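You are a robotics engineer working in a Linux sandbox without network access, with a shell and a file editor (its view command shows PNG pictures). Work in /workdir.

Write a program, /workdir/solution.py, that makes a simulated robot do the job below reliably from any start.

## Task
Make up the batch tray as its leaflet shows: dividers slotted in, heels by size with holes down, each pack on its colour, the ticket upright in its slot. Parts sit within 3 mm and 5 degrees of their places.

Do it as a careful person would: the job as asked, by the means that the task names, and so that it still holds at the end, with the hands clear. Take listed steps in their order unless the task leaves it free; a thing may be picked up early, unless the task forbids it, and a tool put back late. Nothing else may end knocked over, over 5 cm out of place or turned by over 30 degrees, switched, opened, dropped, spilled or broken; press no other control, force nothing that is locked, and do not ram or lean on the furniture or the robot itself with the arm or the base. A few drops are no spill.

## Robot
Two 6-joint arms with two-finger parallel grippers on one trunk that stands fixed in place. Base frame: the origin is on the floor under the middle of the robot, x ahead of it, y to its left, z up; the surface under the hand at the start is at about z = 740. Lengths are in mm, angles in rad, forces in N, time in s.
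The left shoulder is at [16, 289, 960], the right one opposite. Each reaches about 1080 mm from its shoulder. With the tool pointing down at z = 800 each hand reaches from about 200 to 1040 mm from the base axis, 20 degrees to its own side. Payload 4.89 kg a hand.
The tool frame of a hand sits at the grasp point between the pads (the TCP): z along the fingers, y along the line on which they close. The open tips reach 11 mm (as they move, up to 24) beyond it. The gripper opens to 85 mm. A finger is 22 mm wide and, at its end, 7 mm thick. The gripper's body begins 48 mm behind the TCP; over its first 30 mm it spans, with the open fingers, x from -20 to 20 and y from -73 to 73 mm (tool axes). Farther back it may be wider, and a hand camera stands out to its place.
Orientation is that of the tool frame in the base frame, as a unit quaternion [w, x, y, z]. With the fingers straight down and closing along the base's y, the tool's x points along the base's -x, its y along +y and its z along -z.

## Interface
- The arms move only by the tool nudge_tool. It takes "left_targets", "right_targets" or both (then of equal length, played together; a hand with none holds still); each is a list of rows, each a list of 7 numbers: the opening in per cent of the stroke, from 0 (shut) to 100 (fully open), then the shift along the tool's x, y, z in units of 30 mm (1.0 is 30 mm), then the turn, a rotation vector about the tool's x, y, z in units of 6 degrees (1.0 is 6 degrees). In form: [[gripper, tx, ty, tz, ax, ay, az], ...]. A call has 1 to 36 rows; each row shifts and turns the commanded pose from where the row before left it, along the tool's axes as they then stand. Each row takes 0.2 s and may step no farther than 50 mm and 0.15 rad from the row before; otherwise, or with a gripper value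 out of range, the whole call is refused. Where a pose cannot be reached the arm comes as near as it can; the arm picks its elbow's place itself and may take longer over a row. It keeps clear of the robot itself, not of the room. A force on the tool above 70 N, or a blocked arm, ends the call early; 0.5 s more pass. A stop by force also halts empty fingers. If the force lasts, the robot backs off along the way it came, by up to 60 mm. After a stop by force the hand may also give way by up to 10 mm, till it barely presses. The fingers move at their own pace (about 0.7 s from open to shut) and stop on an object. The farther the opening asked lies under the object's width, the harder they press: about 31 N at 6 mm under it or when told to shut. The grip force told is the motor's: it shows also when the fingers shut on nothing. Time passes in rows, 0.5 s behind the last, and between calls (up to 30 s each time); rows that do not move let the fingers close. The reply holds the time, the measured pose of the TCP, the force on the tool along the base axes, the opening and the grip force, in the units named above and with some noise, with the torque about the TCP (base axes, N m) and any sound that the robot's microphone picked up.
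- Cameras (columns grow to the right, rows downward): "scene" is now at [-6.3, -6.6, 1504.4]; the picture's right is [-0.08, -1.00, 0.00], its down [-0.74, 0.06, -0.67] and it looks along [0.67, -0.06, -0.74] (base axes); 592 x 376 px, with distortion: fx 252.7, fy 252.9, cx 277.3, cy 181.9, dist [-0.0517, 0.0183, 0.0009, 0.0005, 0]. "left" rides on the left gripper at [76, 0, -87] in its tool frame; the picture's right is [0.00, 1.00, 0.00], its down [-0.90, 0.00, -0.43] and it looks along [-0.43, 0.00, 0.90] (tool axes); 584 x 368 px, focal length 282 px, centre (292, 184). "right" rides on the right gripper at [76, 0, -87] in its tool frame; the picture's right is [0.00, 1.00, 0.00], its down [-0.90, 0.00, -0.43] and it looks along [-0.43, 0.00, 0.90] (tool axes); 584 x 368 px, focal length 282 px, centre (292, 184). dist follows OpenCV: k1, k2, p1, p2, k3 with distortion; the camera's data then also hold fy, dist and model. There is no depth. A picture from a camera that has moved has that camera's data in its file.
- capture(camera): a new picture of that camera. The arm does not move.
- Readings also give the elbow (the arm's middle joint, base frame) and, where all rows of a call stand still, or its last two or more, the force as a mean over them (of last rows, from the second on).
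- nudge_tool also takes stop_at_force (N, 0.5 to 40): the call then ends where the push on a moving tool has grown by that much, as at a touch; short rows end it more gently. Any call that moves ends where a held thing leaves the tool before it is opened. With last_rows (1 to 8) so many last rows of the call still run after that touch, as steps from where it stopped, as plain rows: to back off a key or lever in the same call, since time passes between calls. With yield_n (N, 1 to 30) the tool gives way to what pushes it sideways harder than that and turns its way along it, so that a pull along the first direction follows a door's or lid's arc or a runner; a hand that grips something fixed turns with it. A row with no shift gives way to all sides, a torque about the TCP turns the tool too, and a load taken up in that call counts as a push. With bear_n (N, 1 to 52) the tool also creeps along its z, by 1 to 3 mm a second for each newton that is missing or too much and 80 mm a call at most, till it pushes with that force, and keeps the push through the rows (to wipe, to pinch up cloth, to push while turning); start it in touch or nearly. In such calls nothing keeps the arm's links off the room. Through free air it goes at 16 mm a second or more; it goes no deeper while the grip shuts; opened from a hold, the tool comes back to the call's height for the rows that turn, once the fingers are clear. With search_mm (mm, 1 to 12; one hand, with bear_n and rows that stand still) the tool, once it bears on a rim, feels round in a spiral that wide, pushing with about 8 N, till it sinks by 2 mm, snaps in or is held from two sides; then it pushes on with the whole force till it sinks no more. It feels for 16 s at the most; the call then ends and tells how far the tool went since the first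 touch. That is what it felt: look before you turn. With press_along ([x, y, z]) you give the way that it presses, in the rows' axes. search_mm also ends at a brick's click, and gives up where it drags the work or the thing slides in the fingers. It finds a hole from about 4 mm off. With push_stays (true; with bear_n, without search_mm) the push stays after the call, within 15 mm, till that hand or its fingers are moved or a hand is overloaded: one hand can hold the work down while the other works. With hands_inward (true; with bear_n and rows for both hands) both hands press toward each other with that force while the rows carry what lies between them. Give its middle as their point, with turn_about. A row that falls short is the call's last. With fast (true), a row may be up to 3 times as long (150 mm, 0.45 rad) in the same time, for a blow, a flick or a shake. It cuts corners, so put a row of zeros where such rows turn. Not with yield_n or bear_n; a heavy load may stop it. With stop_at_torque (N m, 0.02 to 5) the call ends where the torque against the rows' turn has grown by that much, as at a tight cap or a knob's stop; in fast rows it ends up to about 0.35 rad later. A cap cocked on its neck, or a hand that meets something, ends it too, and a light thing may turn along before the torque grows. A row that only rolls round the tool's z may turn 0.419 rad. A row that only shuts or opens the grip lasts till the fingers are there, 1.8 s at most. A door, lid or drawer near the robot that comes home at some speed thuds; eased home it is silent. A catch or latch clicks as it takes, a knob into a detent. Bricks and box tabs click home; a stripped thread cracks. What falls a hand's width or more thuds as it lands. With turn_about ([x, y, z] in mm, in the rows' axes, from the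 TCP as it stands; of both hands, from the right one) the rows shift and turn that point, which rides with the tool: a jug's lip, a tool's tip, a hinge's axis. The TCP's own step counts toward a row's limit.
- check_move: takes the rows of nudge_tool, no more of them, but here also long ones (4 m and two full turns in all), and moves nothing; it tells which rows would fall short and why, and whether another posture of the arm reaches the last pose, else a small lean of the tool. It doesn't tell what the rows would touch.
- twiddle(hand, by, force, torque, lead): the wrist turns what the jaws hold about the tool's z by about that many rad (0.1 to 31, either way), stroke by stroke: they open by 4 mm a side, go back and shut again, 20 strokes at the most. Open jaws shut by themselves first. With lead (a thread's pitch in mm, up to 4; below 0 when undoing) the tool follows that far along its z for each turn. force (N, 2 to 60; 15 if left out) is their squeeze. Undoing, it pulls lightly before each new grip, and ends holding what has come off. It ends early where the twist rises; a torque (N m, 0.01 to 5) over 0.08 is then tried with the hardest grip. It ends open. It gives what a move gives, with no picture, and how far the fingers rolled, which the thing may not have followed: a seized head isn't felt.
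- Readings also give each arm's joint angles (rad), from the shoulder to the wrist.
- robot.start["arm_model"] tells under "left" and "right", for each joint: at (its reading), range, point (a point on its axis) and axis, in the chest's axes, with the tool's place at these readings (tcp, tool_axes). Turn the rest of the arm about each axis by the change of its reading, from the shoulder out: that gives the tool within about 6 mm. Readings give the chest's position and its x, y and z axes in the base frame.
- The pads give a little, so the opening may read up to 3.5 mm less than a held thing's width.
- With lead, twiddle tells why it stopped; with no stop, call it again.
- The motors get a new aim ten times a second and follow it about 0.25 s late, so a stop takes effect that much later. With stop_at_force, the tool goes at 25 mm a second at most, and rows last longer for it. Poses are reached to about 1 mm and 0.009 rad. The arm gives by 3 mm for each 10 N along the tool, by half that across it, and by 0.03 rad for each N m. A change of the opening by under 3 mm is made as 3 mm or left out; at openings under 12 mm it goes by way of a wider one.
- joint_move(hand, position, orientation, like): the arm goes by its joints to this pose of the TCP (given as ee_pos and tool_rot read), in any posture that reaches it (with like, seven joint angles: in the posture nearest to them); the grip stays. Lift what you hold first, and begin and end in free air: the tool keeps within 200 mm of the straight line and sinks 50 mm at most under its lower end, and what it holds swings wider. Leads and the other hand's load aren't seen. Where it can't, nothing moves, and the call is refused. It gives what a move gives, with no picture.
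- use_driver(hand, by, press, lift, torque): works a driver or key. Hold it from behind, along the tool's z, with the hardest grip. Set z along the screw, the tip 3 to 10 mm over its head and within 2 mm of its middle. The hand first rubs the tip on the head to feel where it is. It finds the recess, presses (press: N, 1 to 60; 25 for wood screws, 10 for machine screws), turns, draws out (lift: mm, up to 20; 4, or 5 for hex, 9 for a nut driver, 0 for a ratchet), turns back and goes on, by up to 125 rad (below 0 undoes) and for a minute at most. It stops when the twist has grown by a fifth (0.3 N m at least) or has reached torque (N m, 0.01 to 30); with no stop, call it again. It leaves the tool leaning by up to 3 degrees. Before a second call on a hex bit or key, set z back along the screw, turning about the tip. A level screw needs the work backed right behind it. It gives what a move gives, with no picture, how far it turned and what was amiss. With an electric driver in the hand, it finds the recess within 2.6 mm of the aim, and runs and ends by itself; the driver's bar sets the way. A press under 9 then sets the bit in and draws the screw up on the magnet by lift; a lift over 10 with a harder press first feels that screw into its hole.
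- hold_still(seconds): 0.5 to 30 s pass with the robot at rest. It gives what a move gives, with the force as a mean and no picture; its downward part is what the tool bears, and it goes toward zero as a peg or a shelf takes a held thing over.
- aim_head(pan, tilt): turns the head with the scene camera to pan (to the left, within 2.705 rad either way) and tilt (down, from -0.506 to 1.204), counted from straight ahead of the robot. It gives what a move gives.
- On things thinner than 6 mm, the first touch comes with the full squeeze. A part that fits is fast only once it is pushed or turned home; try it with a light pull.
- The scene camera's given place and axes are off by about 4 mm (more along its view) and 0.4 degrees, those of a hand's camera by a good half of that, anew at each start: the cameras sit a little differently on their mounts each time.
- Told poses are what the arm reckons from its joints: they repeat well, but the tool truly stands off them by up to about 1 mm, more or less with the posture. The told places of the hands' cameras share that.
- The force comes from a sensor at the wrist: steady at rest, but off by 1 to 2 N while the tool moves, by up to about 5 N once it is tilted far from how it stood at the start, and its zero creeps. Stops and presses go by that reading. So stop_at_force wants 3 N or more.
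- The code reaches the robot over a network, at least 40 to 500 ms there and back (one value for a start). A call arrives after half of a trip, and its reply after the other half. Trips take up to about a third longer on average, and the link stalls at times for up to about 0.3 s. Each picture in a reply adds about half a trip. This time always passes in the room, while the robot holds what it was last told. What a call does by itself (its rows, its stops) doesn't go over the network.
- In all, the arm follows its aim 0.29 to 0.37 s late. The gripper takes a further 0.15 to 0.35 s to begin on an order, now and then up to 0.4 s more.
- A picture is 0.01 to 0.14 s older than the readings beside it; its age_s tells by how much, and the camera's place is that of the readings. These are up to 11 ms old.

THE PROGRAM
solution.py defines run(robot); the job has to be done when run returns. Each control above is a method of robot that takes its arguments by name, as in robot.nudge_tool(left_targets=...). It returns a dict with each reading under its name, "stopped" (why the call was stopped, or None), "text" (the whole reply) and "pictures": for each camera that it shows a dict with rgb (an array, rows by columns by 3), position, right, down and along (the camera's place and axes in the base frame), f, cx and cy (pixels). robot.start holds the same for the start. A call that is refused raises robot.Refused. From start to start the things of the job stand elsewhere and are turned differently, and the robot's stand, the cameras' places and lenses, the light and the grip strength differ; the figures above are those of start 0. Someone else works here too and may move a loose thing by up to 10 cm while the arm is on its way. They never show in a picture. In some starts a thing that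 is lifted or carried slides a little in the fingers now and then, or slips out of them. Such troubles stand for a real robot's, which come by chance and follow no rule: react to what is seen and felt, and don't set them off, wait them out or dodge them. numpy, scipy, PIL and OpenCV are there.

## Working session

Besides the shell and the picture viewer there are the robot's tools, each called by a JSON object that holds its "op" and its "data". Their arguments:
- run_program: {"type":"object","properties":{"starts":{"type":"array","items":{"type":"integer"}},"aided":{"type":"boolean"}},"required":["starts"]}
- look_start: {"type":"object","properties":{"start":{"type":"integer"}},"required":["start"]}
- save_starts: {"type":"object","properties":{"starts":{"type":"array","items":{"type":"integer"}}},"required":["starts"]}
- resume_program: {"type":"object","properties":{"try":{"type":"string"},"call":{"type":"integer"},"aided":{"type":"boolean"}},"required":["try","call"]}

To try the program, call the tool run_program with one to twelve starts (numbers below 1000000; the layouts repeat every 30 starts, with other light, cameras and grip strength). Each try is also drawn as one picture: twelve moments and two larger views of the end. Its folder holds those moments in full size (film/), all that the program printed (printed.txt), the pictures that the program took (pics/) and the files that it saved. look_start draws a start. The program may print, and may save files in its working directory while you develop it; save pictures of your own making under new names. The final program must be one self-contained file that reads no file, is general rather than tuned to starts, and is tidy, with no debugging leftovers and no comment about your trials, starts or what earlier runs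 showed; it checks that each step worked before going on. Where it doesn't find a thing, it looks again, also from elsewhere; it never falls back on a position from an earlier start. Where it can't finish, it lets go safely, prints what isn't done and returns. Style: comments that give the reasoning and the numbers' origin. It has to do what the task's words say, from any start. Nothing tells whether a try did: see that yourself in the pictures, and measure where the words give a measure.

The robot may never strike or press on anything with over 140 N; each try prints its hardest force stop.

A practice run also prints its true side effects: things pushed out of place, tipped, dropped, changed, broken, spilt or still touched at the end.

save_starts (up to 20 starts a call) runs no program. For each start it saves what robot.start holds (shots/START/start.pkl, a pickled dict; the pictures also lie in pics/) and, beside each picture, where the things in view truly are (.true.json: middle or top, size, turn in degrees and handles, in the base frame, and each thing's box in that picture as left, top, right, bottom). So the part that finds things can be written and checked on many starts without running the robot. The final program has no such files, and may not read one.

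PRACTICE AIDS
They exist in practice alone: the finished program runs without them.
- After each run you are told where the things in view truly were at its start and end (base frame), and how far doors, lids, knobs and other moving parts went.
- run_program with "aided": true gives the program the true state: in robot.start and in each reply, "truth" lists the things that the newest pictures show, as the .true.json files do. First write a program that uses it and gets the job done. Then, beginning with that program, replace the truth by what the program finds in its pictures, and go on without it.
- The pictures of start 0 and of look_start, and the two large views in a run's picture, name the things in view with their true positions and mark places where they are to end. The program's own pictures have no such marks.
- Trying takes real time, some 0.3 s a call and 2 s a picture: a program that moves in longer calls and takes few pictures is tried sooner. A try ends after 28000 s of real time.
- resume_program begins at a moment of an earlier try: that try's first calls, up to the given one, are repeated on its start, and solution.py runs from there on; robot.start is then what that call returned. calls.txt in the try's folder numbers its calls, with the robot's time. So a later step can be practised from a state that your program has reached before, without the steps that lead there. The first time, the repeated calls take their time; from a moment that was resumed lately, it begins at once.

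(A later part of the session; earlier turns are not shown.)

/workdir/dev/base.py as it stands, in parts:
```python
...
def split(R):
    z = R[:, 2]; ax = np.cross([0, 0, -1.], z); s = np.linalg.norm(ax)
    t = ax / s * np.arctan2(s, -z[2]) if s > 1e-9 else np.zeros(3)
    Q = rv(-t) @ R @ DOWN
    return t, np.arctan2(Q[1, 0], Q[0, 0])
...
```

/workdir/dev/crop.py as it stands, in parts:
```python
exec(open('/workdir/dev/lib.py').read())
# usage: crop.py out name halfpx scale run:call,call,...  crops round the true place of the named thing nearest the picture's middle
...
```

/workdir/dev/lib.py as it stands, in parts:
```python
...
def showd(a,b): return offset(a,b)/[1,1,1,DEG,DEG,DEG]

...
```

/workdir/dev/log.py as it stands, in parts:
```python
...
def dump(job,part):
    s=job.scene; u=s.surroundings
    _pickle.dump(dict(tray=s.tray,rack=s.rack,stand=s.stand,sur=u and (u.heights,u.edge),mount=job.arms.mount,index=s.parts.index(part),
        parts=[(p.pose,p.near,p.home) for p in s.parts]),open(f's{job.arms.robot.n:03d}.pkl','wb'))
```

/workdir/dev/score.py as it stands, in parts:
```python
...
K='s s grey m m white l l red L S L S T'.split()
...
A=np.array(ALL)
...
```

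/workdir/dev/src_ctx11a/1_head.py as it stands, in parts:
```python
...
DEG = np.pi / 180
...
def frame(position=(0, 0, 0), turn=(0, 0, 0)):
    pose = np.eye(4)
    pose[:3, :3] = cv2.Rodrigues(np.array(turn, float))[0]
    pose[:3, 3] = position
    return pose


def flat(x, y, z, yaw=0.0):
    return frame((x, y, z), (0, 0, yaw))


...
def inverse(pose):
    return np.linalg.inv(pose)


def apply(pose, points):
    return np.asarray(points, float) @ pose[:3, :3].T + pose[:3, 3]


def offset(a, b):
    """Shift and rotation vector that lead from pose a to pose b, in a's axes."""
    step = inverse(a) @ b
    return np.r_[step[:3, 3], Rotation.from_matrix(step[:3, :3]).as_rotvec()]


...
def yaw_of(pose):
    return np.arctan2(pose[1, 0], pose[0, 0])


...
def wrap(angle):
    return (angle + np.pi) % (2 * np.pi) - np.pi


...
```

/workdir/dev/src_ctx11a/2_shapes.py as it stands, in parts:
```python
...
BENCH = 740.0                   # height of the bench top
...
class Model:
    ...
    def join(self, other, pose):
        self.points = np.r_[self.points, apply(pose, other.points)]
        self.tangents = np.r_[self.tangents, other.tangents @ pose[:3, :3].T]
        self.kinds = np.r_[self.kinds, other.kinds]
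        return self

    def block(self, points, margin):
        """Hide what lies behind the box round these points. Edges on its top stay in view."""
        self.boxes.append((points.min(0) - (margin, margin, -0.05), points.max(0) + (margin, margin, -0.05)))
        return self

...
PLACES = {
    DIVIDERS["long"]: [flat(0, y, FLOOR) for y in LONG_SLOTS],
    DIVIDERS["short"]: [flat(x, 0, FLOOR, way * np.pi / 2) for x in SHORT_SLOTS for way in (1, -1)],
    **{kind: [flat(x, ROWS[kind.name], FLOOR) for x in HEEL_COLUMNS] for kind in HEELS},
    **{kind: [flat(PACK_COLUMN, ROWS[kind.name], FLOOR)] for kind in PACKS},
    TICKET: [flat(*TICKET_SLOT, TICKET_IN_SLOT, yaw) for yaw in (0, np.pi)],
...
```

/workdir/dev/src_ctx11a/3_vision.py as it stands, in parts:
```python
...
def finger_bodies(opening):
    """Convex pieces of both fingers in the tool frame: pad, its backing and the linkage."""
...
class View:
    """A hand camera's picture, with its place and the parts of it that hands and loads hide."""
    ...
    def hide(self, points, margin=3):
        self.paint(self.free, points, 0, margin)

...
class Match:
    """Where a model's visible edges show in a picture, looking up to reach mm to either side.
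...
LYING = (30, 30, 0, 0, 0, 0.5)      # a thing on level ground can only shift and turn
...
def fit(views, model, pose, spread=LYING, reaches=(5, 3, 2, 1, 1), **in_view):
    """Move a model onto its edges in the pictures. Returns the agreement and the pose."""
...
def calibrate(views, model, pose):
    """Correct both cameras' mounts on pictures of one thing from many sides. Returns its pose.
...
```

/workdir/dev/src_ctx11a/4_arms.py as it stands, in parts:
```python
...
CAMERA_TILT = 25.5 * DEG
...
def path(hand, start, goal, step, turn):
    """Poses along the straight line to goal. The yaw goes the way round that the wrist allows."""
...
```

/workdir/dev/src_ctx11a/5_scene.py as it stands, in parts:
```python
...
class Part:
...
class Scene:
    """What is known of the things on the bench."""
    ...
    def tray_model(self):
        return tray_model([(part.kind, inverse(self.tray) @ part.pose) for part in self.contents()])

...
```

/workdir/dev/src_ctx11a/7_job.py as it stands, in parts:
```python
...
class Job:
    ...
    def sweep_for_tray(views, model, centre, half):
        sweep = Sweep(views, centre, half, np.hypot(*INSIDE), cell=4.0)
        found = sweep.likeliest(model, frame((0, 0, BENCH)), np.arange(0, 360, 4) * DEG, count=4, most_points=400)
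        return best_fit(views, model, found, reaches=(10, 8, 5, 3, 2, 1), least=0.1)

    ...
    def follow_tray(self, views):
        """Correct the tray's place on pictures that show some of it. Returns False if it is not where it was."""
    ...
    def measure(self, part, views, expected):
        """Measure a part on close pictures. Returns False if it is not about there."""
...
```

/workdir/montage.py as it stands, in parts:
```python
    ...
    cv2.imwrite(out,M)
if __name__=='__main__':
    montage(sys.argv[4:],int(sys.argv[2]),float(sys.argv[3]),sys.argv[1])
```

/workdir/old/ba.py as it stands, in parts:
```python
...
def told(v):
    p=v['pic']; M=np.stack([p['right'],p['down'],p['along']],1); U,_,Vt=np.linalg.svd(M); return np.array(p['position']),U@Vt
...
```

View /tmp/a.png

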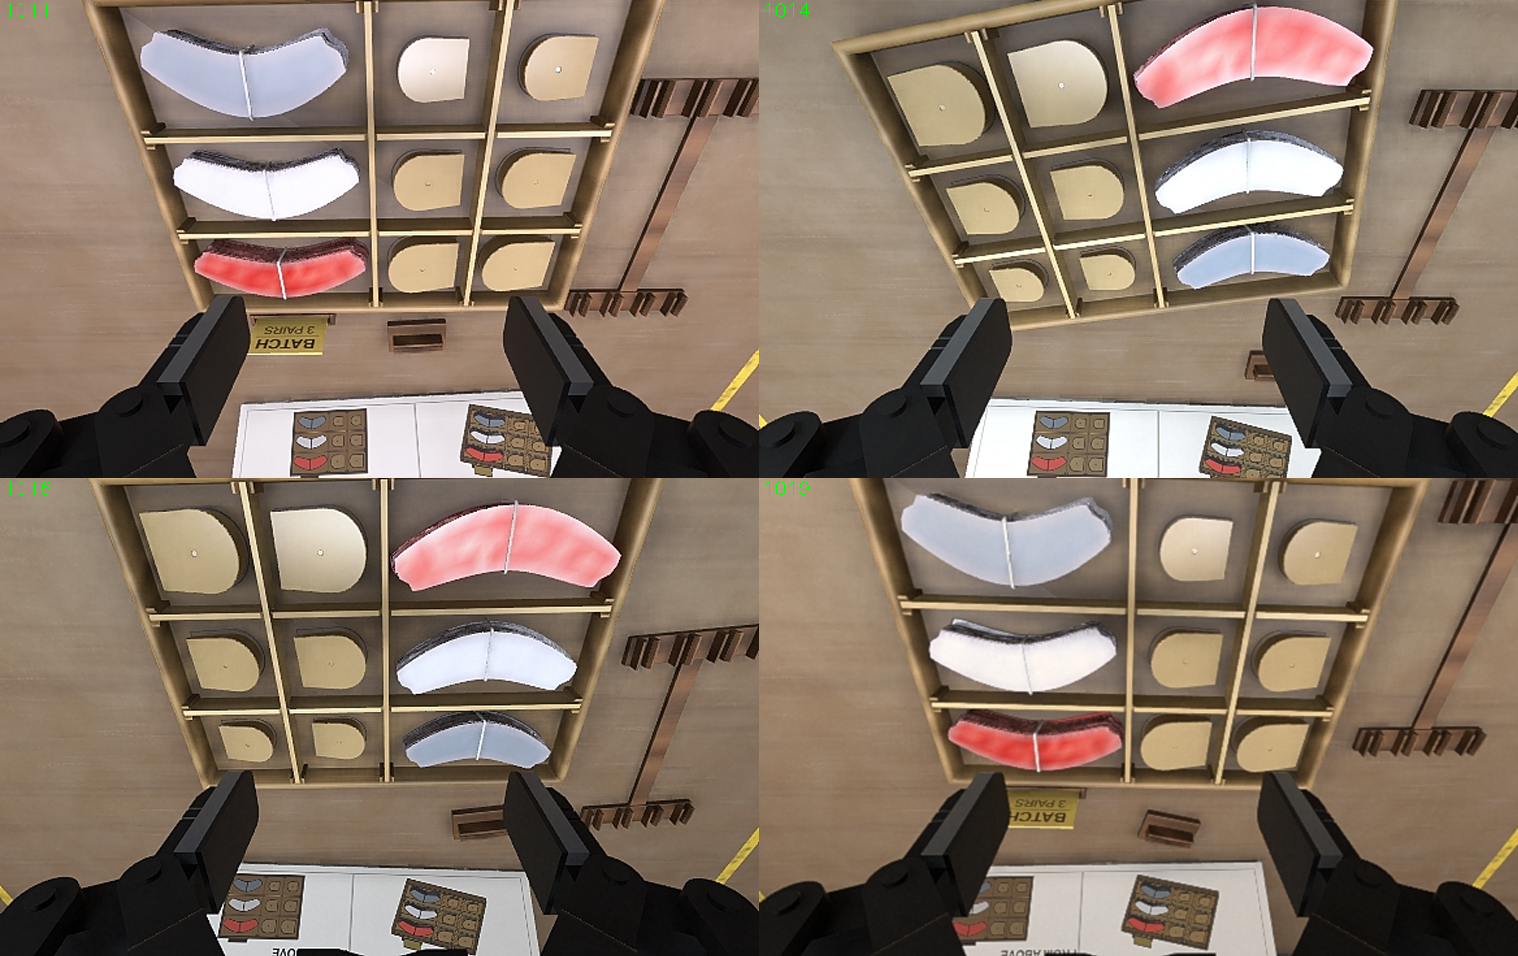

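```bash
cd /workdir && cat dev/r047.txt dev/r048.txt > /tmp/r.txt && cat >> dev/score.py <<'E'
if len(sys.argv)>2:
    for k in ('red','grey','white'): print(k,[tuple(float(v) for v in r.round(1)) for r in A[:,K.index(k)]])
E
python3 dev/score.py /tmp/r.txt 1 | tail -17; sed -n 1,200p src/3_vision.py; cat runs/048_start1014/pics/$(ls runs/048_start1014/pics | grep json | tail -1); echo; cat dev/lib.py
```

```text
s      mean [-0.08  0.05  0.04] sd [0.62 0.84 0.56]
s      mean [-0.07  0.1   0.29] sd [0.72 0.54 0.35]
grey   mean [-0.1  -0.67 -0.01] sd [0.99 0.93 0.55]
m      mean [ 0.24 -0.23  0.34] sd [1.05 0.52 1.67]
m      mean [ 0.25 -0.2   0.39] sd [0.73 0.72 0.9 ]
white  mean [-0.16 -0.03  0.14] sd [0.65 0.75 0.99]
l      mean [-0.11  0.2   0.24] sd [0.96 0.8  0.76]
l      mean [0.16 0.01 0.24] sd [0.94 0.75 0.93]
red    mean [-0.43 -0.24 -0.61] sd [1.19 0.96 0.76]
L      mean [ 0.08 -0.07 -0.06] sd [0.43 0.63 0.32]
S      mean [ 0.15 -0.07 -0.01] sd [0.53 0.3  0.32]
L      mean [ 0.08 -0.04 -0.01] sd [0.43 0.57 0.32]
S      mean [ 0.17 -0.04  0.09] sd [0.5  0.37 0.35]
T      mean [-0.15  0.03  0.04] sd [0.57 0.76 0.37]
red [(-1.1, -1.9, 0.1), (-1.1, 0.0, -1.7), (-2.1, 0.0, 0.3), (-0.6, 0.6, -0.2), (-0.3, 1.2, -0.3), (-1.1, -1.5, 0.6), (-0.3, 0.1, -1.1), (-0.3, -1.0, -1.4), (-1.1, -1.0, -0.7), (-1.5, 1.4, 0.2), (-1.5, 0.4, -0.4), (1.8, 1.1, -0.7), (-1.4, -0.8, -0.1), (0.8, -1.3, -0.2), (2.7, -1.0, -2.5), (0.8, -0.3, -1.5), (0.7, -0.9, -0.3), (-1.1, -0.6, -0.3), (-0.8, -0.6, -0.7), (-1.0, 1.3, -1.4)]
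grey [(0.1, -0.9, 0.1), (-0.0, -1.0, -0.7), (-2.0, 0.0, 0.3), (0.1, -2.7, -0.2), (-1.9, 0.2, 0.7), (-0.2, -1.2, 0.6), (-0.0, 0.9, -0.1), (0.9, -1.1, -0.4), (-0.0, -0.0, -0.7), (-0.5, -0.9, 0.2), (-0.6, 0.4, 0.6), (0.0, 0.1, -0.7), (1.0, -1.0, -0.1), (-0.1, -2.4, -0.2), (2.3, 0.9, 0.5), (-0.5, -1.7, 0.5), (1.0, -1.0, -1.3), (0.6, -0.6, 0.7), (-0.4, -0.7, 0.3), (-1.6, -0.8, -0.4)]
white [(-1.0, 0.1, 0.1), (-0.1, -1.0, 0.3), (-1.1, 0.0, -0.7), (0.7, -0.5, 0.8), (-0.1, 0.1, -0.3), (-0.1, -0.9, -0.4), (-1.2, 1.0, 0.9), (-0.2, -1.0, -0.4), (-0.1, -1.0, 0.3), (0.6, -0.5, 2.2), (-1.0, 1.4, 0.6), (-0.1, 0.1, -0.7), (-0.2, 1.1, -0.1), (-0.7, -0.4, -0.2), (1.0, 0.2, -1.5), (0.7, -0.5, -1.5), (-1.1, 0.1, 0.7), (0.3, -0.6, -0.3), (0.3, 0.4, 0.3), (0.2, 1.3, 2.6)]

# ----------------------------------------------------------------------------------- vision

def tip_reach(opening):
    """How far the finger tips stand beyond the TCP: they swing on 57.5 mm links."""
    return np.sqrt(57.5 ** 2 - (opening / 2 - 5.5) ** 2) - 33.0


def finger_bodies(opening):
    """Convex pieces of both fingers in the tool frame: pad, its backing and the linkage."""
    y, tip = opening / 2, tip_reach(opening)
    finger = [corners((-11, 11), (y, y + 7), (tip - 38, tip)),
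              np.r_[corners((-8, 8), (y + 7,), (tip - 42, tip - 5)), corners((-8, 8), (y + 13.5,), (tip - 42, tip - 9))],
              np.r_[corners((-15, 15), (y, y + 33), (tip - 41,)), corners((-20, 20), (7, 70), (-72,))]]
    return finger + [piece * (1, -1, 1) for piece in finger]


HAND_BODIES = [np.r_[corners((-20, 20), (-20, 20), (-48,)), corners((-56, 42), (-72, 72), (-80, -95)),
                     corners((-56, 56), (-56, 56), (-300,))],
               corners((40, 100), (-24, 24), (-80, -130))]


class View:
    """A hand camera's picture, with its place and the parts of it that hands and loads hide."""

    def __init__(self, hand, picture, mount):
        axes = np.column_stack([picture["right"], picture["down"], picture["along"]])
        self.told = frame(picture["position"], Rotation.from_matrix(axes).as_rotvec())
        self.hand, self.mount = hand, mount
        self.f = picture["f"]
        # The given centre counts from the picture's corner, the arrays from the first pixel's middle.
        self.centre = np.array([picture["cx"], picture["cy"]]) - 0.5
        self.image = cv2.GaussianBlur(np.asarray(picture["rgb"], np.float32), (0, 0), 0.6)
        self.free = np.zeros(self.image.shape[:2], np.uint8)
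        self.free[3:-3, 3:-3] = 1
        # Most of a picture is plain, so the median step between pixels tells the grain.
        self.grain = 1.0 + 2.0 * np.median(np.abs(self.image[:, 2:] - self.image[:, :-2]))

    @property
    def pose(self):
        return self.told @ frame(self.mount[:3], self.mount[3:])

    def project(self, points):
        local = apply(inverse(self.pose), points)
        return local[..., :2] / np.maximum(local[..., 2:], 5.0) * self.f + self.centre, local

    def rays(self, pixels):
        """For each pixel, the step along its ray that goes 1 mm deeper into the picture."""
        level = (pixels - self.centre) / self.f
        return np.concatenate([level, np.ones_like(level[..., :1])], -1) @ self.pose[:3, :3].T

    def paint(self, mask, points, value, margin):
        pixels, local = self.project(points)
        if local[:, 2].max() > 20:
            hull = cv2.convexHull(np.round(pixels).astype(np.int32))
            cv2.fillConvexPoly(mask, hull, value)
            cv2.polylines(mask, [hull], True, value, 2 * margin)

    def hide(self, points, margin=3):
        self.paint(self.free, points, 0, margin)

    def sample(self, pixels, source=None):
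        pixels = pixels.astype(np.float32)
        return cv2.remap(self.image if source is None else source, pixels[..., 0], pixels[..., 1],
                         cv2.INTER_LINEAR)

    def shows(self, points):
        return self.sample(self.project(points)[0][None], self.free)[0] > 0

    def colours(self, points):
        pixels = self.project(points)[0][None]
        return self.sample(pixels)[0][self.sample(pixels, self.free)[0] > 0]

    def plan(self, grid):
        """The picture redrawn on a level grid of points, and where that is not hidden."""
        pixels, local = self.project(grid)
        cell = np.linalg.norm(grid[0, 1] - grid[0, 0]) * self.f / max(np.median(local[..., 2]), 50)
        smooth = cv2.GaussianBlur(self.image, (0, 0), max(0.3, 0.4 * cell))
        return self.sample(pixels, smooth), self.sample(pixels, self.free) > 0


class Match:
    """Where a model's visible edges show in a picture, looking up to reach mm to either side.

    Per point: off, how far beside it the edge lies (px); clear, how plain that edge is (0 to 1);
    scale, the size of a millimetre (px); by_pose and by_mount, how the point moves across its edge
    with the thing's pose and with the camera's.
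    """

    def __init__(self, view, model, pose, reach):
        points = model.contour(pose, view.pose[:3, 3])
        pixels, local = view.project(points)
        tangent = view.project(points + model.tangents @ pose[:3, :3].T)[0] - pixels
        scale = view.f / np.maximum(local[:, 2], 5.0)
        length = np.linalg.norm(tangent, axis=1)
        self.seen = seen = (view.shows(points) & (length > 0.25 * scale)
                            & model.in_sight(pose, view.pose[:3, 3]))
        self.reach, self.scale, self.kinds = reach, scale[seen], model.kinds[seen]
        local, tangent = local[seen], tangent[seen] / length[seen, None]
        normal = tangent[:, ::-1] * (1, -1)
        self.off = self.clear = np.zeros(0)
        if seen.any():
            self.off, self.clear = self.search(view, pixels[seen], tangent, normal)
        in_camera = np.c_[normal, -np.sum(normal * local[:, :2], 1) / local[:, 2]] * self.scale[:, None]
        in_thing = in_camera @ view.pose[:3, :3].T @ pose[:3, :3]
        self.by_pose = np.c_[in_thing, np.cross(model.points[seen], in_thing)]
        self.by_mount = -np.c_[in_camera, np.cross(local, in_camera)]

    def search(self, view, pixels, tangent, normal):
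        span = max(2.5, self.reach * np.median(self.scale))
        steps = np.arange(-np.ceil(2 * span) - 3, np.ceil(2 * span) + 4) / 2     # half pixels
        across = pixels[:, None] + normal[:, None] * steps[:, None]
        profile = sum(view.sample(across + k * tangent[:, None]) for k in (-1, 0, 1)) / 3
        # The colour that shows a step best counts: where red and green are burnt out, blue may not be.
        # And against the white patch, wood is not brighter but only warmer.
        rise = profile[:, 5:-1] - profile[:, 1:-5]
        brighter = np.maximum(rise.max(2), (rise[..., 0] - rise[..., 2]) / np.sqrt(2))
        dip = (profile[:, 6:] + profile[:, :-6] - 2 * profile[:, 3:-3]).mean(2)
        kinds, steps = self.kinds[:, None], steps[3:-3]
        response = np.select([kinds == LINE, kinds == OUTLINE], [dip, np.abs(rise).max(2)], brighter)

        middle = response[:, 1:-1]
        peak = (middle >= response[:, :-2]) & (middle > response[:, 2:])
        peak &= view.sample(across[:, 4:-4], view.free) > 0
        merit = np.sqrt(np.maximum(middle, 0)) * peak * np.exp(-0.5 * (steps[1:-1] / span) ** 2)
        row, best = np.arange(len(merit)), merit.argmax(1) + 1
        before, top, after = (response[row, best + k] for k in (-1, 0, 1))
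        off = steps[best] + 0.25 * (before - after) / np.minimum(before - 2 * top + after, -1e-6)
        found = merit.max(1) > 0
        return off * found, found * top ** 2 / (top ** 2 + (1.5 * view.grain) ** 2)

    def weights(self):
        """For least squares: a plain edge is good to half a pixel, and far ones are likely strays."""
        width = np.maximum(0.6, 0.5 * self.reach * self.scale)
        return (self.kinds != ABSENT) * self.clear / (1 + (self.off / width) ** 2) ** 2 / 0.5 ** 2


def agreement(views, model, pose, least=0.3, times=1):
    """The share of the visible edges that lie within 0.8 mm or 0.8 px; 0 unless least of them are seen so many times."""
    hits, count, seen = 0.0, 0, 0
    for view in views:
        match = Match(view, model, pose, 2.5)
        hit = match.clear * (np.abs(match.off) < 0.8 * np.maximum(1, match.scale))
        hits += np.sum(np.where(match.kinds == ABSENT, -2, 1) * hit)
        count += np.sum(match.kinds != ABSENT)
        seen = seen + match.seen
    return float(hits / count) if np.mean(seen[model.kinds != ABSENT] >= times) >= least and count else 0.0


def gauss_newton(terms, spread, state):
    """One step for unknowns now at state, each expected within its spread of zero (0 holds it fast)."""
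    matrix, pull = np.eye(len(spread)), -state / np.where(spread > 0, spread, np.inf)
    for match, slope in terms:
        slope, weights = slope * spread, match.weights()
        matrix += slope.T @ (slope * weights[:, None])
        pull += slope.T @ (weights * match.off)
    return np.linalg.solve(matrix, pull) * spread


LYING = (30, 30, 0, 0, 0, 0.5)      # a thing on level ground can only shift and turn
STANDING = (30, 30, 0, 0.05, 0, 0.5)        # the ticket may also lean by some 4 degrees in its stand
TUMBLED = (10, 10, 10, 0.3, 0.3, 0.3)
ON_EDGE = (10, 10, 10, 0, 0.3, 0.3)     # a divider's thin top tells nothing of a roll about its length


def fit(views, model, pose, spread=LYING, reaches=(5, 3, 2, 1, 1), **in_view):
    """Move a model onto its edges in the pictures. Returns the agreement and the pose."""
    moved = np.zeros(6)
    for reach in reaches:
        matches = [Match(view, model, pose, reach) for view in views]
        step = gauss_newton([(match, match.by_pose) for match in matches], np.array(spread, float), moved)
        pose, moved = pose @ frame(step[:3], step[3:]), moved + step
    return agreement(views, model, pose, **in_view), pose


def by_score(results):
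    return sorted(results, key=lambda result: -result[0])


def best_fit(views, model, poses, **options):
    return by_score(fit(views, model, pose, **options) for pose in poses)[0]


def calibrate(views, model, pose):
    """Correct both cameras' mounts on pictures of one thing from many sides. Returns its pose.

    The task gives a mount as off by some 2 mm, more along its view, and 0.25 degrees. The arm's own
    error, about 0.4 mm, differs with the posture, so each picture gets a small correction of its own.
    """
    mount, arm = (2, 2, 3.5, 0.005, 0.005, 0.005), (0.4, 0.4, 0.4, 0.0007, 0.0007, 0.0007)
    spread = np.concatenate([LYING, mount, mount] + [arm] * len(views))
    state = np.zeros((3 + len(views), 6))
    # While most edges are still matched to their neighbours, each round gains only a little.
    for reach in np.repeat((8, 6, 4, 3, 2, 1), 4):
        terms = []
        for index, view in enumerate(views):
            rows = [1 + HANDS.index(view.hand), 3 + index]
            view.mount = state[rows].sum(0)
            match = Match(view, model, pose, reach)
            slope = np.zeros((len(match.off),) + state.shape)
{"position": [735.9, -59.6, 1018.2], "right": [-0.9658, 0.2594, -0.0006], "down": [0.22, 0.8207, 0.5272], "along": [0.1373, 0.5091, -0.8496], "f": 282.5, "cx": 292.0, "cy": 184.0, "age_s": 0.028}
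import glob,pickle,sys,os,time,json
for _f in sorted(glob.glob('/workdir/src/[0-9]*.py')): exec(compile(open(_f).read(),_f,'exec'))
def log(*a): pass
sys.path.insert(0,'/workdir')
from show import tile
np.set_printoptions(suppress=True,precision=2,linewidth=200)
def toolpose(read,h):
    q=read[h+'_tool_rot']; return frame(read[h+'_ee_pos'],Rotation.from_quat([q[1],q[2],q[3],q[0]]).as_rotvec())
def loadview(f,mounts):
    d=pickle.load(open(f,'rb')); h=d['hand']; v=View(h,d['pic'],mounts[h]); v.hand=h; v.read=d['read']; v.rgb=d['pic']['rgb']; v.name=os.path.basename(f)
    for k in HANDS:
        T=toolpose(d['read'],k)
        for b in finger_bodies(d['read'][k+'_gripper_width'])+(HAND_BODIES if k!=h else []): v.hide(apply(T,b))
    return v
def overlay(v,items,sc=2,mask=True):
    im=cv2.resize(np.ascontiguousarray(v.rgb[...,::-1]),None,fx=sc,fy=sc,interpolation=cv2.INTER_CUBIC)
    if mask:
        cs,_=cv2.findContours(cv2.resize(v.free,None,fx=sc,fy=sc,interpolation=0),cv2.RETR_LIST,cv2.CHAIN_APPROX_SIMPLE); cv2.drawContours(im,cs,-1,(255,128,0),1)
    for model,pose in items:
        m=Match(v,model,pose,2.5)
        found,clear,scale,keep=m.off,m.clear,m.scale,m.seen
        uv=v.project(apply(pose,model.points[keep]))[0]
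        for p,f,c,s in zip(uv,found,clear,scale):
            ok=c>.3 and abs(f)<max(.8,.8*s)
            cv2.circle(im,tuple(int(x) for x in np.round(((p+.5)*sc-.5)*8)),7,(0,200,0) if ok else (255,0,255),-1,cv2.LINE_AA,3)
    cv2.putText(im,v.name,(3,12),0,.45,(0,255,0),1)
    return im
def show(F): return np.r_[F[:3,3],np.degrees(Rotation.from_matrix(F[:3,:3]).as_rotvec())]

def truth_pose(t):
    F=flat(*t['centre'][:2],BENCH,t['yaw']*DEG)
    return F@frame((0,-7,0)) if 'tray' in t['name'] else F

def loadrun(run,mounts=None):
    """{call number: View} of a run with the spy wrapper"""
    ps=sorted(glob.glob(run+'/p[0-9]*.pkl'),key=lambda f:int(os.path.basename(f)[1:-4]))
    out={}
    js=[(f,json.load(open(f))) for f in sorted(glob.glob(run+'/pics/*.json'),key=lambda f:int(os.path.basename(f).split('_')[0])) if 'true' not in f and not os.path.basename(f).startswith('000_')]
    k=0
    for f in ps:
        d=pickle.load(open(f,'rb')); h=d['hand']
        while not (js[k][0].endswith(h+'.json') and np.allclose(js[k][1].get('position',js[k][1].get('pos')),d['pic']['position'],atol=0.2)): k+=1
        d['pic']['rgb']=cv2.imread(js[k][0][:-5]+'.png')[...,::-1]; png=js[k][0][:-5]+'.png'; k+=1
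        v=View(h,d['pic'],np.zeros(6) if mounts is None else mounts[h]); v.read=d['read']; v.rgb=d['pic']['rgb']; v.name=os.path.basename(f); v.truth=d['truth']; v.png=png
        v.tool={k_:toolpose(d['read'],k_) for k_ in HANDS}
        for k_ in HANDS:
            for b in finger_bodies(d['read'][k_+'_gripper_width'])+(HAND_BODIES if k_!=h else []): v.hide(apply(v.tool[k_],b))
        out[int(os.path.basename(f)[1:-4])]=v
    return out
def showd(a,b): return offset(a,b)/[1,1,1,DEG,DEG,DEG]

def loadscene(run,call):
    """the scene as dumped last before that call"""
    f=max((f for f in glob.glob(run+'/s[0-9]*.pkl') if int(f.split('/s')[-1][:-4])<=call),key=lambda f:int(f.split('/s')[-1][:-4]))
    d=pickle.load(open(f,'rb')); s=Scene(d['tray']); s.rack,s.stand=d['rack'],d['stand']
    if d['sur']:
        s.surroundings=u=Surroundings.__new__(Surroundings); u.cell=4; u.heights,u.edge=d['sur']
        if np.size(u.edge)==2: u.edge=flat(u.edge[1],0,BENCH,-u.edge[0])
        u.brink=u.inland(level_grid(u.ORIGIN + (u.EXTENT - 4) / 2, (u.EXTENT - 4) / 2, 4, BENCH))<-20
    for p,(pose,near,home) in zip(s.parts,d['parts']): p.pose,p.near,p.home=pose,near,home
    return s,s.parts[d['index']],d['mount']
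```

```bash
cd /workdir && sed -n 200,215p src/3_vision.py && sed -n 1,110p src/5_scene.py && grep -n 'def view' -A16 src/4_arms.py && grep -n 'CAMERA' src/*.py | head
```

```text
            slope = np.zeros((len(match.off),) + state.shape)
            slope[:, 0], slope[:, rows] = match.by_pose, match.by_mount[:, None]
            terms.append((match, slope.reshape(-1, state.size)))
        step = gauss_newton(terms, spread, state.ravel()).reshape(-1, 6)
        pose, state = pose @ frame(step[0, :3], step[0, 3:]), state + step
    return pose, dict(zip(HANDS, state[1:3]))


def level_grid(centre, half, cell, z):
    xs, ys = (np.arange(c - h, c + h + cell / 2, cell) for c, h in zip(centre, np.broadcast_to(half, 2)))
    return np.stack(np.broadcast_arrays(xs[None], ys[:, None], float(z)), -1)


def edge_field(views, grid):
    """Direction of the edges on a level, as a doubled angle so that bright and dark sides count alike."""
    field, count = np.zeros(grid.shape[:2] + (2,), np.float32), np.zeros(grid.shape[:2], np.float32)

# ------------------------------------------------------------------------------------ scene

SURE, CERTAIN = 0.68, 0.83      # a thing's own model agrees by 0.8 to 1, one of the next size by 0.6 at most
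YAW_STEP = {"heel": 15 * DEG, "pack": 6 * DEG, "divider": 2 * DEG}      # 4 to 7 mm at the ends


class Relief:
    """Heights over the bench, on a grid of cell mm."""

    ORIGIN, EXTENT = np.array([200.0, -800.0]), np.array([1100, 1600])

    def __init__(self, cell=1):
        self.cell, self.heights = cell, np.zeros(self.EXTENT[::-1] // cell, np.uint8)

    def draw(self, tops):
        """Add things by their upper outlines, each a millimetre wider for the error of sight and hand."""
        for top in sorted(tops, key=lambda top: top[:, 2].max()):
            polygon = [np.round((top[:, :2] - self.ORIGIN) * 16).astype(np.int32)]
            height = int(max(0, round(top[:, 2].max() - BENCH)))
            cv2.fillPoly(self.heights, polygon, height, shift=4)
            cv2.polylines(self.heights, polygon, True, height, 2, shift=4)
        return self

    def cells(self, points):
        cells = np.clip(np.round((points[..., :2] - self.ORIGIN) / self.cell).astype(int), 0, self.EXTENT // self.cell - 1)
        return cells[..., 1], cells[..., 0]

    def depths(self, points):
        """How far under the surface each point lies."""
        return BENCH + self.heights[self.cells(points)] - points[..., 2]

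    def lift_needed(self, pose, points):
        return float(self.depths(apply(pose, points)).max())


class Surroundings(Relief):
    """The things that are no part of the job, as far as pictures from several sides can tell.

    Where a pixel shows the bench or a known thing, its whole ray is free of them. What no picture
    clears that way, and has more of the same under it, is taken for solid.
    """

    def __init__(self, views, known):
        super().__init__(cell=4)
        masks = [self.bench_pixels(view, known) for view in views]
        grid = level_grid(self.ORIGIN + (self.EXTENT - self.cell) / 2, (self.EXTENT - self.cell) / 2, self.cell, BENCH)

        def cleared(height):
            return np.any([view.sample(view.project(grid + (0, 0, height))[0], mask) for view, mask in zip(views, masks)], 0)

        # The bench's front edge is where its colour begins, going away from the robot.
        middle = np.abs(grid[:, 0, 1]) < 400
        bench = ndimage.binary_opening(cleared(0)[middle], np.ones((3, 5)))
        slope, start = stats.siegelslopes(grid[0, bench.argmax(1), 0] - self.cell / 2, grid[middle, 0, 1])
        _, self.edge = fit(views, Model().trace([(0, -500, 0), (0, 500, 0)], OUTLINE, 5.0, closed=False),
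                           flat(start, 0, BENCH, -slope), spread=(10, 0, 0, 0, 0, 0.01), reaches=(8, 6, 4, 3, 2, 1))
        log('edge', start, slope, _, show(self.edge))  #DEV
        self.brink = self.inland(grid) < -20        # the cells that are well beyond it
        solid = ndimage.binary_opening(~cleared(4) & (self.inland(grid) > 20))
        # Low down it may overhang its foot by up to 28 mm, as a label does that sticks out of a printer.
        within = ndimage.distance_transform_edt(~solid) * self.cell <= 28
        for height in range(4, 255, 10):
            unseen = ~cleared(height)
            solid = ndimage.binary_dilation(solid, iterations=2, mask=unseen & within & (height < 100)) & unseen
            self.heights[solid] = min(255, height + 8)

    @staticmethod
    def bench_pixels(view, known):
        """Wood, tape and board are about as warm in colour as the bench; steel, plastic and paper are not."""
        usual = np.median(view.colours(level_grid((700, 0), (200, 520), 10, BENCH).reshape(-1, 3)), 0)
        red, green, blue = np.moveaxis(np.log((cv2.GaussianBlur(view.image, (0, 0), 0.8) + 8) / (usual + 8)), 2, 0)
        mask = ((red - blue > -0.2) & (red - green < 0.2)).astype(np.uint8)
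        for points in known:
            view.paint(mask, points, 1, margin=4)
        # The drawings on the leaflets have the same colours, but they are islands.
        _, labels, boxes, _ = cv2.connectedComponentsWithStats(cv2.erode(mask & view.free, np.ones((3, 3))))
        return ((labels > 0) & (boxes[labels, 4] > 5000)).astype(np.uint8)

    def inland(self, points):
        """How far behind the bench's front edge points lie."""
        return apply(inverse(self.edge), points)[..., 0]

    def doubt(self, pose, points):
        """The share of the points that may be in a strange thing."""
        points = apply(pose, points)
        return float(np.mean(self.depths(points) > np.maximum(0, BENCH + 1 - points[:, 2])))


class Part:
    def __init__(self, kind):
        self.kind = kind
        self.pose = None        # while it is in a hand or has to be looked for
        self.near = None        # a point near which to look for it
        self.home = None        # where it last stood in its holder or lay on the bench
        self.shunned = []       # tool poses at which the hand met something on the way to it
        self.slides = 0         # how often it has been slid since it was last lifted
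        self.ruled_out = []     # points round which it was looked for in vain

    def lose(self, near):
        self.pose, self.near = None, near


class Scene:
    """What is known of the things on the bench."""

    def __init__(self, tray):
        self.tray, self.rack, self.stand, self.surroundings = tray, None, None, None
        kinds = 2 * list(DIVIDERS.values()) + 2 * HEELS + PACKS + [TICKET]
        self.parts = [Part(kind) for kind in kinds]
175:    def view(self, hand):
176-        view = View(hand, self.robot.capture(camera=hand)["pictures"][hand], self.mount[hand])
177-        for other in HANDS:
178-            for body in finger_bodies(self.width(other)) + (HAND_BODIES if other != hand else []):
179-                view.hide(apply(self.pose(other), body))
180-        return view
181-
src/4_arms.py:6:CAMERA_IN_TOOL = np.array([76.0, 0.0, -87.9])
src/4_arms.py:7:CAMERA_TILT = 25.5 * DEG
src/4_arms.py:82:    return flat(*position, yaw) @ pitched(CAMERA_TILT - pitch) @ DOWN @ frame(-CAMERA_IN_TOOL)
```

```bash
cd /workdir && sed -n 110,160p src/5_scene.py && cat > dev/t41.py <<'E'
exec(open('/workdir/dev/lib.py').read())
# offline re-measure of a finished final-build run against its truth list
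K='small small grey medium medium white large large red long short long short ticket'.split()
KIND={k.name or 'ticket':k for k in PLACES}
CAM=frame((76,0,-87.9)); CAM[:3,:3]=np.column_stack([(0,1,0),(-np.cos(CAMERA_TILT),0,-np.sin(CAMERA_TILT)),(-np.sin(CAMERA_TILT),0,np.cos(CAMERA_TILT))])
def views_of(run):
    out=[]
    for f in sorted(glob.glob(run+'/pics/*.json'),key=lambda f:int(os.path.basename(f).split('_')[0])):
        if 'true' in f or os.path.basename(f).startswith('000_'): continue
        p=json.load(open(f)); p['rgb']=cv2.imread(f[:-5]+'.png')[...,::-1]; h=f[:-5].split('_')[-1]
        v=View(h,p,np.zeros(6)); v.rgb=p['rgb']; v.name=os.path.basename(f)
        for b in finger_bodies(85): v.hide(apply(v.told@inverse(CAM),b))
        out.append(v)
    return out
def load(line):
    a=np.array(line.replace(',',' ').split(),float); st=int(a[0]); a=a[1:].reshape(-1,3)
    run=sorted(glob.glob(f'/workdir/runs/*_start{st}'))[0]; V=views_of(run)
    T=flat(*a[0,:2],BENCH,a[0,2]*DEG)@frame((0,-7,0))
    c=f'/tmp/cal{st}.pkl'
    if not os.path.exists(c):
        _,t0=Job.sweep_for_tray(V[:6],tray_model(),T[:2,3],60)
        n=12 if [v.hand for v in V[6:12]]==['right']*3+['left']*3 else 11
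        pickle.dump(calibrate(V[:n],tray_model(),t0)[1],open(c,'wb'))
    mounts=pickle.load(open(c,'rb'))
    for v in V: v.mount=mounts[v.hand]
    s=Scene(T); s.parts=[Part(KIND[k]) for k in K]; truth=[]
    for p,r in zip(s.parts,a[1:]):
        p.pose=flat(*r[:2],BENCH+PLACES[p.kind][0][2,3],r[2]*DEG); truth.append(p.pose)
        p.place=min(PLACES[p.kind],key=lambda q:np.linalg.norm(offset(T@q,p.pose)*[1,1,1,9,9,9]))
    j=Job.__new__(Job); j.scene=s; j.arms=None
    return st,j,V,T,truth
def true_error(*a): return ''
if __name__=='__main__':
    R=collections.defaultdict(list)
    for line in open(sys.argv[1]):
        st,j,V,T,truth=load(line); s=j.scene
        j.follow_tray(V[-3:]); j.follow_tray(V[-3:])
        for p in s.parts: j.measure(p,V[-3:],p.pose)
        P=[p for p in s.parts if p.pose is not None]; tr=[t for p,t in zip(s.parts,truth) if p.pose is not None]
        est=np.array([showd(s.tray@p.place,p.pose)[[0,1,5]] for p in P])
        # rigid alignment of what was seen to the truth
        X=np.array([(inverse(s.tray)@p.pose)[:2,3] for p in P]+[(0,0)]); Y=np.array([(inverse(s.tray)@t)[:2,3] for t in tr+[T]])
        A=np.zeros((len(X),2,3)); A[:,0,0]=A[:,1,1]=1; A[:,0,2]=-X[:,1]; A[:,1,2]=X[:,0]
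        q=np.linalg.lstsq(A.reshape(-1,3),(Y-X).ravel(),rcond=None)[0]; res=Y-X-A@q
        for p,r in zip(P+[None],res): R[str(p.kind) if p else 'tray'].append(r)
        R['trayyaw'].append([wrap(yaw_of(T)-yaw_of(s.tray)-q[2])/DEG,q[2]/DEG])
        print(st,'tray yaw %.2f'%(yaw_of(s.tray)/DEG),np.linalg.norm(est[:,:2],axis=1).round(1),'red',est[8],'res',res[8],'tray res',res[-1])
    for k in R: print(k,np.mean(R[k],0),np.std(R[k],0))
E
time python3 dev/t41.py /tmp/r.txt
```

```text
        self.parts = [Part(kind) for kind in kinds]

    def over_tray(self, pose):
        x, y = (inverse(self.tray) @ pose)[:2, 3]
        return abs(x) < INSIDE[0] + WALL and -INSIDE[1] - WALL < y < TICKET_SLOT[1] + 4

    def known(self, without=None):
        return [part for part in self.parts if part.pose is not None and part is not without]

    def contents(self):
        return [part for part in self.known() if self.over_tray(part.pose)]

    def tray_model(self):
        return tray_model([(part.kind, inverse(self.tray) @ part.pose) for part in self.contents()])

    def move_tray(self, tray):
        for part in self.contents():
            part.pose = tray @ inverse(self.tray) @ part.pose
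        self.tray = tray

    def settle(self, part, pose):
        """Note where a part is. If it stands as it did at first, its holder is there too."""
        part.pose, part.ruled_out = pose, []
        if is_level(pose) and abs(pose[2, 3] - BENCH - part.kind.rest) < 1 and not self.over_tray(pose):
            part.home = pose
            if part.kind is TICKET:
                self.stand = raised(pose, -TICKET_IN_STAND)

    def tops(self, without=None):
        """The upper outlines of all known things but one."""
        x, y = INSIDE
        tray = [(rectangle(x, y), FLOOR), (rectangle(38.5, 7) + TICKET_SLOT, RIM)]
        for way in (1, -1):
            tray += [(rectangle(WALL / 2, y + WALL) + (way * (x + WALL / 2), 0), RIM),
                     (rectangle(x, WALL / 2) + (0, way * (y + WALL / 2)), RIM)]
            # The ribs that hold the dividers' ends.
            tray += [(rectangle(6.4, 2.7) + (slot, way * (y - 2.7)), RIM) for slot in SHORT_SLOTS]
            tray += [(rectangle(2.7, 6.4) + (way * (x - 2.7), slot), RIM) for slot in LONG_SLOTS]
        rack = [(rectangle(12, 55) + (95, 0), 15), (rectangle(12, 55) - (95, 0), 15), (rectangle(83, 8), 5)]
        stand = [(rectangle(30, 20), 8), (rectangle(22, 7), 22)]
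        tops = [apply(pose, at_height(*shape)) for pose, shapes in ((self.tray, tray), (self.rack, rack), (self.stand, stand))
                if pose is not None for shape in shapes]
        for part in self.known(without):
            heights = np.linspace(part.kind.height, 0, 1 if is_level(part.pose) else 8)
            tops += [apply(part.pose, at_height(part.kind.outline, z)) for z in heights]
        return tops

    def relief(self, without=None):
        return Relief().draw(self.tops(without))

    def resting_places(self, part):
1000 tray yaw -89.86 [0.8 1.  1.5 0.2 0.2 0.6 2.  0.7 2.1 0.8 0.1 0.2 0.1 1.6] red [-1.02 -1.82 -0.24] res [ 0.31 -0.61] tray res [ 0.15 -0.27]
1001 tray yaw -89.24 [0.3 1.3 1.  1.8 1.2 1.  0.2 1.5 1.1 1.1 1.  0.2 0.8 1.4] red [-1.03 -0.49 -1.53] res [0.15 0.41] tray res [ 0.2  -0.02]
1002 tray yaw -89.13 [1.8 0.9 2.1 0.9 1.4 1.5 0.4 0.6 1.6 0.6 0.4 0.9 0.3 0.1] red [-1.62 -0.13 -0.3 ] res [-0.19 -0.24] tray res [ 0.14 -0.18]
1003 tray yaw -94.13 [0.4 0.5 2.4 1.2 1.8 1.2 1.2 0.2 0.6 0.4 0.6 0.8 0.7 0.7] red [-0.55  0.2  -0.5 ] res [0.08 0.33] tray res [ 0.11 -0.05]
1004 tray yaw -88.62 [1.3 1.  1.9 0.6 0.2 0.7 0.4 1.6 1.4 1.1 0.6 1.  0.9 1.9] red [-0.29  1.36 -0.5 ] res [-0.06  0.08] tray res [-0.01  0.24]
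1005 tray yaw -79.70 [0.9 0.7 1.9 1.9 1.6 1.  1.1 1.2 2.  0.7 1.  1.3 0.5 0.9] red [-0.76 -1.84  0.77] res [-0.43  0.29] tray res [ 0.08 -0.3 ]
1006 tray yaw -87.86 [1.3 0.8 1.  1.6 0.9 1.1 1.8 1.3 0.4 0.7 0.8 0.7 0.2 1.4] red [ 0.36  0.18 -1.05] res [-0.55 -0.19] tray res [ 0.1  -0.03]
1007 tray yaw 1.32 [1.1 0.6 2.  1.5 1.6 0.6 1.4 0.8 1.5 1.  1.1 1.2 0.8 1.1] red [-0.59 -1.39 -1.52] res [0.37 0.4 ] tray res [ 0.06 -0.07]
1008 tray yaw -89.15 [0.6 0.3 0.5 0.9 0.6 0.9 0.8 0.5 0.6 0.4 0.4 0.2 0.2 1.3] red [-0.53 -0.34 -0.56] res [-0.41 -0.72] tray res [0.11 0.06]
1009 tray yaw -99.96 [1.5 0.6 1.  1.2 1.2 1.  1.3 1.8 1.7 0.4 0.4 0.6 0.7 1.3] red [-1.28  1.12 -0.21] res [0.05 0.17] tray res [0.14 0.1 ]
1010 tray yaw -89.66 [2.1 1.  1.2 0.4 1.1 2.4 2.  0.8 1.7 1.5 0.9 1.  0.7 1. ] red [-1.59  0.7  -0.58] res [-0.06 -0.12] tray res [-0.13  0.07]
1011 tray yaw -89.30 [0.8 1.2 0.8 0.4 0.5 0.1 0.5 2.  2.1 0.6 0.7 0.9 0.2 1.6] red [ 1.49  1.47 -0.5 ] res [ 0.44 -0.56] tray res [-0.03  0.05]
1012 tray yaw -87.83 [0.5 1.2 1.3 1.1 0.4 1.2 0.3 1.4 2.4 0.2 0.4 0.4 0.3 0.7] red [-2.04 -1.35 -0.69] res [0.45 0.51] tray res [-0.17  0.01]
1013 tray yaw -91.78 [0.5 0.8 1.9 0.2 1.4 0.6 1.  1.9 0.6 0.4 0.7 0.9 0.9 0.9] red [ 0.44 -0.47 -0.57] res [ 0.23 -0.55] tray res [-0.02  0.14]
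1014 tray yaw 99.50 [1.1 0.3 2.1 1.3 0.6 0.9 1.  1.2 3.1 0.7 0.5 0.7 1.1 1.4] red [ 2.8  -1.25 -2.86] res [0.   0.02] tray res [ 0.   -0.05]
1015 tray yaw -85.36 [1.  0.8 1.5 2.2 0.9 1.1 0.6 0.6 1.5 0.9 0.8 0.5 0.6 2.1] red [ 1.49  0.11 -1.47] res [-0.24 -0.35] tray res [0.38 0.17]
1016 tray yaw 91.29 [1.  0.8 1.8 1.1 1.3 0.5 0.8 0.6 0.7 0.6 1.  0.2 1.  1. ] red [ 0.68 -0.24 -0.25] res [ 0.11 -0.22] tray res [0.22 0.31]
1017 tray yaw -91.61 [0.5 1.1 0.7 2.2 0.2 0.4 0.9 0.4 0.8 0.4 0.7 0.6 0.5 0.7] red [-0.7  -0.27 -0.22] res [-0.42 -0.07] tray res [-0.03  0.15]
1018 tray yaw -92.29 [0.1 0.7 0.8 0.5 1.4 0.6 0.6 0.3 0.5 0.4 0.3 0.5 0.6 0.9] red [-0.23 -0.4  -0.97] res [-0.19 -0.49] tray res [ 0.31 -0.14]
1019 tray yaw -91.59 [1.  1.4 1.9 1.5 1.3 1.3 1.1 1.6 2.  0.2 0.9 0.4 0.2 1.4] red [-1.09  1.69 -1.77] res [ 0.04 -0.23] tray res [-0.09  0.15]
small heel [-0.03  0.01] [0.27 0.34]
grey pack [-0.08 -0.13] [0.29 0.31]
medium heel [ 0.01 -0.03] [0.34 0.22]
white pack [ 0.04 -0.01] [0.34 0.25]
large heel [-0.03  0.08] [0.27 0.3 ]
red pack [-0.02 -0.11] [0.29 0.37]
long divider [0.08 0.02] [0.22 0.28]
short divider [0.11 0.04] [0.26 0.3 ]
ticket [-0.28 -0.02] [0.31 0.75]
tray [0.08 0.02] [0.14 0.16]
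trayyaw [-0.04 -0.02] [0.25 0.1 ]
real	1m9.947s
user	1m23.960s
sys	0m0.553s
```

```bash
cd /workdir && cat > /tmp/t42.py <<'E'
__name__='x'
exec(open('/workdir/dev/t41.py').read())
line=[l for l in open('/tmp/r.txt') if l.startswith('1014')][0]
st,j,V,T,truth=load(line); s=j.scene
ims=[]
for v in V[-20:]:
    im=cv2.resize(np.ascontiguousarray(v.rgb[...,::-1]),None,fx=.62,fy=.62,interpolation=cv2.INTER_AREA); cv2.putText(im,v.name,(3,12),0,.45,(0,255,0),1); ims.append(im)
cv2.imwrite('/tmp/a.png',np.vstack([np.hstack(ims[i:i+4]) for i in range(0,20,4)]))
red=s.parts[8]
for v in V[-24:]:
    here=[]
    for p in s.parts:
        sc,po=fit([v],p.kind.upright,p.pose,spread=LYING if not p.kind.faces else (0,30,0,0,0,.02),least=.15)
        if sc>.55: here.append((p,po))
    m=tray_model(); 
    for p in s.parts:
        if p.kind.family=='divider' or any(p is q for q,_ in here): m.block(apply(inverse(T)@p.pose,p.kind.body),1.5)
    sc,t=fit([v],m,T,least=.01); n=Match(v,m,t,2).seen.sum()
    print(v.name,'tray %.2f n=%d'%(sc,n),showd(T,t)[[0,1,5]],' '.join(f'{p.kind.name}{showd(t@p.place,po)[[0,1,5]] if p.kind.family=="pack" else showd(t@p.place,po)[[1]]}' for p,po in here if p.kind.family in('pack','divider')))
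E
python3 /tmp/t42.py
```

```text
265_left.json tray 1.00 n=21 [-3.15 -1.24  0.3 ] 
271_left.json tray 0.52 n=169 [-0.02 -0.74 -0.6 ] long[0.43] short[-0.19] long[0.66] short[0.66]
278_left.json tray 0.99 n=145 [ 0.25 -0.82 -0.6 ] long[-0.01] short[-0.27] long[0.53] short[0.31]
281_right.json tray 0.00 n=0 [0. 0. 0.] 
288_right.json tray 0.68 n=184 [-0.56 -0.98 -0.48] long[0.97] short[0.79]
294_right.json tray 0.98 n=142 [-0.87 -0.52 -0.6 ] red[ 2.35 -0.97 -3.14] long[-0.13] long[0.78] short[0.69]
296_right.json tray 0.00 n=4 [ 2.41 -2.14  0.21] long[1.09]
303_right.json tray 0.36 n=236 [-0.31 -0.74 -0.65] red[ 1.94 -0.89 -2.76] long[-0.35] long[0.96]
309_right.json tray 0.99 n=65 [-0.14 -0.74 -0.8 ] white[-0.1   0.3  -1.76] red[ 1.55 -0.49 -2.49] long[-0.21] short[-0.08] long[0.54] short[0.2]
312_left.json tray 0.00 n=0 [0. 0. 0.] 
319_left.json tray 0.21 n=179 [ 0.86 -0.55 -0.75] white[-0.91  0.08 -1.27] red[ 1.4   0.22 -2.6 ] long[-0.2] short[-0.46] long[0.48]
325_left.json tray 0.00 n=0 [0. 0. 0.] grey[4.17 0.2  1.66] white[ 0.77 -0.37 -2.6 ] red[ 3.2  -0.92 -3.35] long[0.26] short[0.45] long[0.08] short[1.17]
327_left.json tray 0.00 n=0 [0. 0. 0.] grey[4.34 0.2  1.64] white[ 0.92 -0.5  -2.53] red[ 3.31 -1.06 -3.29] long[0.15] short[0.72] long[0.05] short[1.25]
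336_left.json tray 0.00 n=0 [0. 0. 0.] grey[ 8.06  0.42 -0.09] white[ 0.82 -0.63 -2.55] red[ 3.21 -1.17 -3.37] long[0.06] short[0.69] long[-0.09] short[1.08]
338_left.json tray 0.19 n=14 [3.33 0.75 2.71] grey[ 1.64 -4.3  -3.48] white[-2.71 -4.92 -5.24] red[ 3.27 -5.44 -6.05] long[-0.28] short[-3.27] long[-0.47] short[-2.58]
348_left.json tray 0.00 n=0 [0. 0. 0.] grey[2.22 0.24 0.71] white[ 0.83 -0.61 -2.55] red[ 3.15 -1.03 -3.37] long[0.16] short[0.26] long[-0.06] short[0.95]
350_left.json tray 0.00 n=0 [0. 0. 0.] grey[2.22 0.35 0.82] white[ 0.66 -0.62 -2.48] red[ 3.09 -1.26 -3.31] long[0.05] short[0.58] long[-0.04] short[1.1]
359_left.json tray 0.00 n=0 [0. 0. 0.] grey[1.66 0.28 0.38] white[ 0.91 -0.78 -2.52] red[ 3.28 -1.2  -3.39] long[0.02] short[0.7] long[-0.16] short[1.15]
362_left.json tray 0.36 n=19 [28.11 -5.98  1.43] grey[-28.05   5.35  -1.19]
368_left.json tray 0.10 n=103 [-1.3   0.8   0.83] grey[ 1.84 -2.22 -0.76] white[ 1.38 -2.69 -3.19] red[ 5.45 -3.43 -4.15] long[-0.96] long[-1.12] short[2.01]
377_left.json tray 0.00 n=0 [0. 0. 0.] grey[ 1.13 -0.28  0.73] white[ 0.27 -0.81 -2.38] red[ 3.25 -1.33 -3.31] long[-0.2] short[0.01] long[-0.49] short[0.88]
380_left.json tray 0.00 n=0 [0. 0. 0.] grey[1.12 0.5  0.49] white[ 0.81 -0.29 -2.46] red[ 3.19 -1.33 -3.38] long[0.13] short[0.47] long[-0.01] short[1.06]
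382_left.json tray 0.00 n=0 [0. 0. 0.] grey[1.29 0.21 0.23] white[ 0.37 -0.31 -2.41] red[ 3.05 -1.31 -3.34] long[0.23] short[0.18] long[0.03] short[0.7]
384_left.json tray 0.97 n=12 [ 2.79 -0.03  0.42] grey[-2.34 -0.47  0.  ] white[-2.63 -1.08 -3.04] red[ 0.38 -2.08 -3.67] long[-0.] short[-2.99] long[-0.14] short[-2.48]
```

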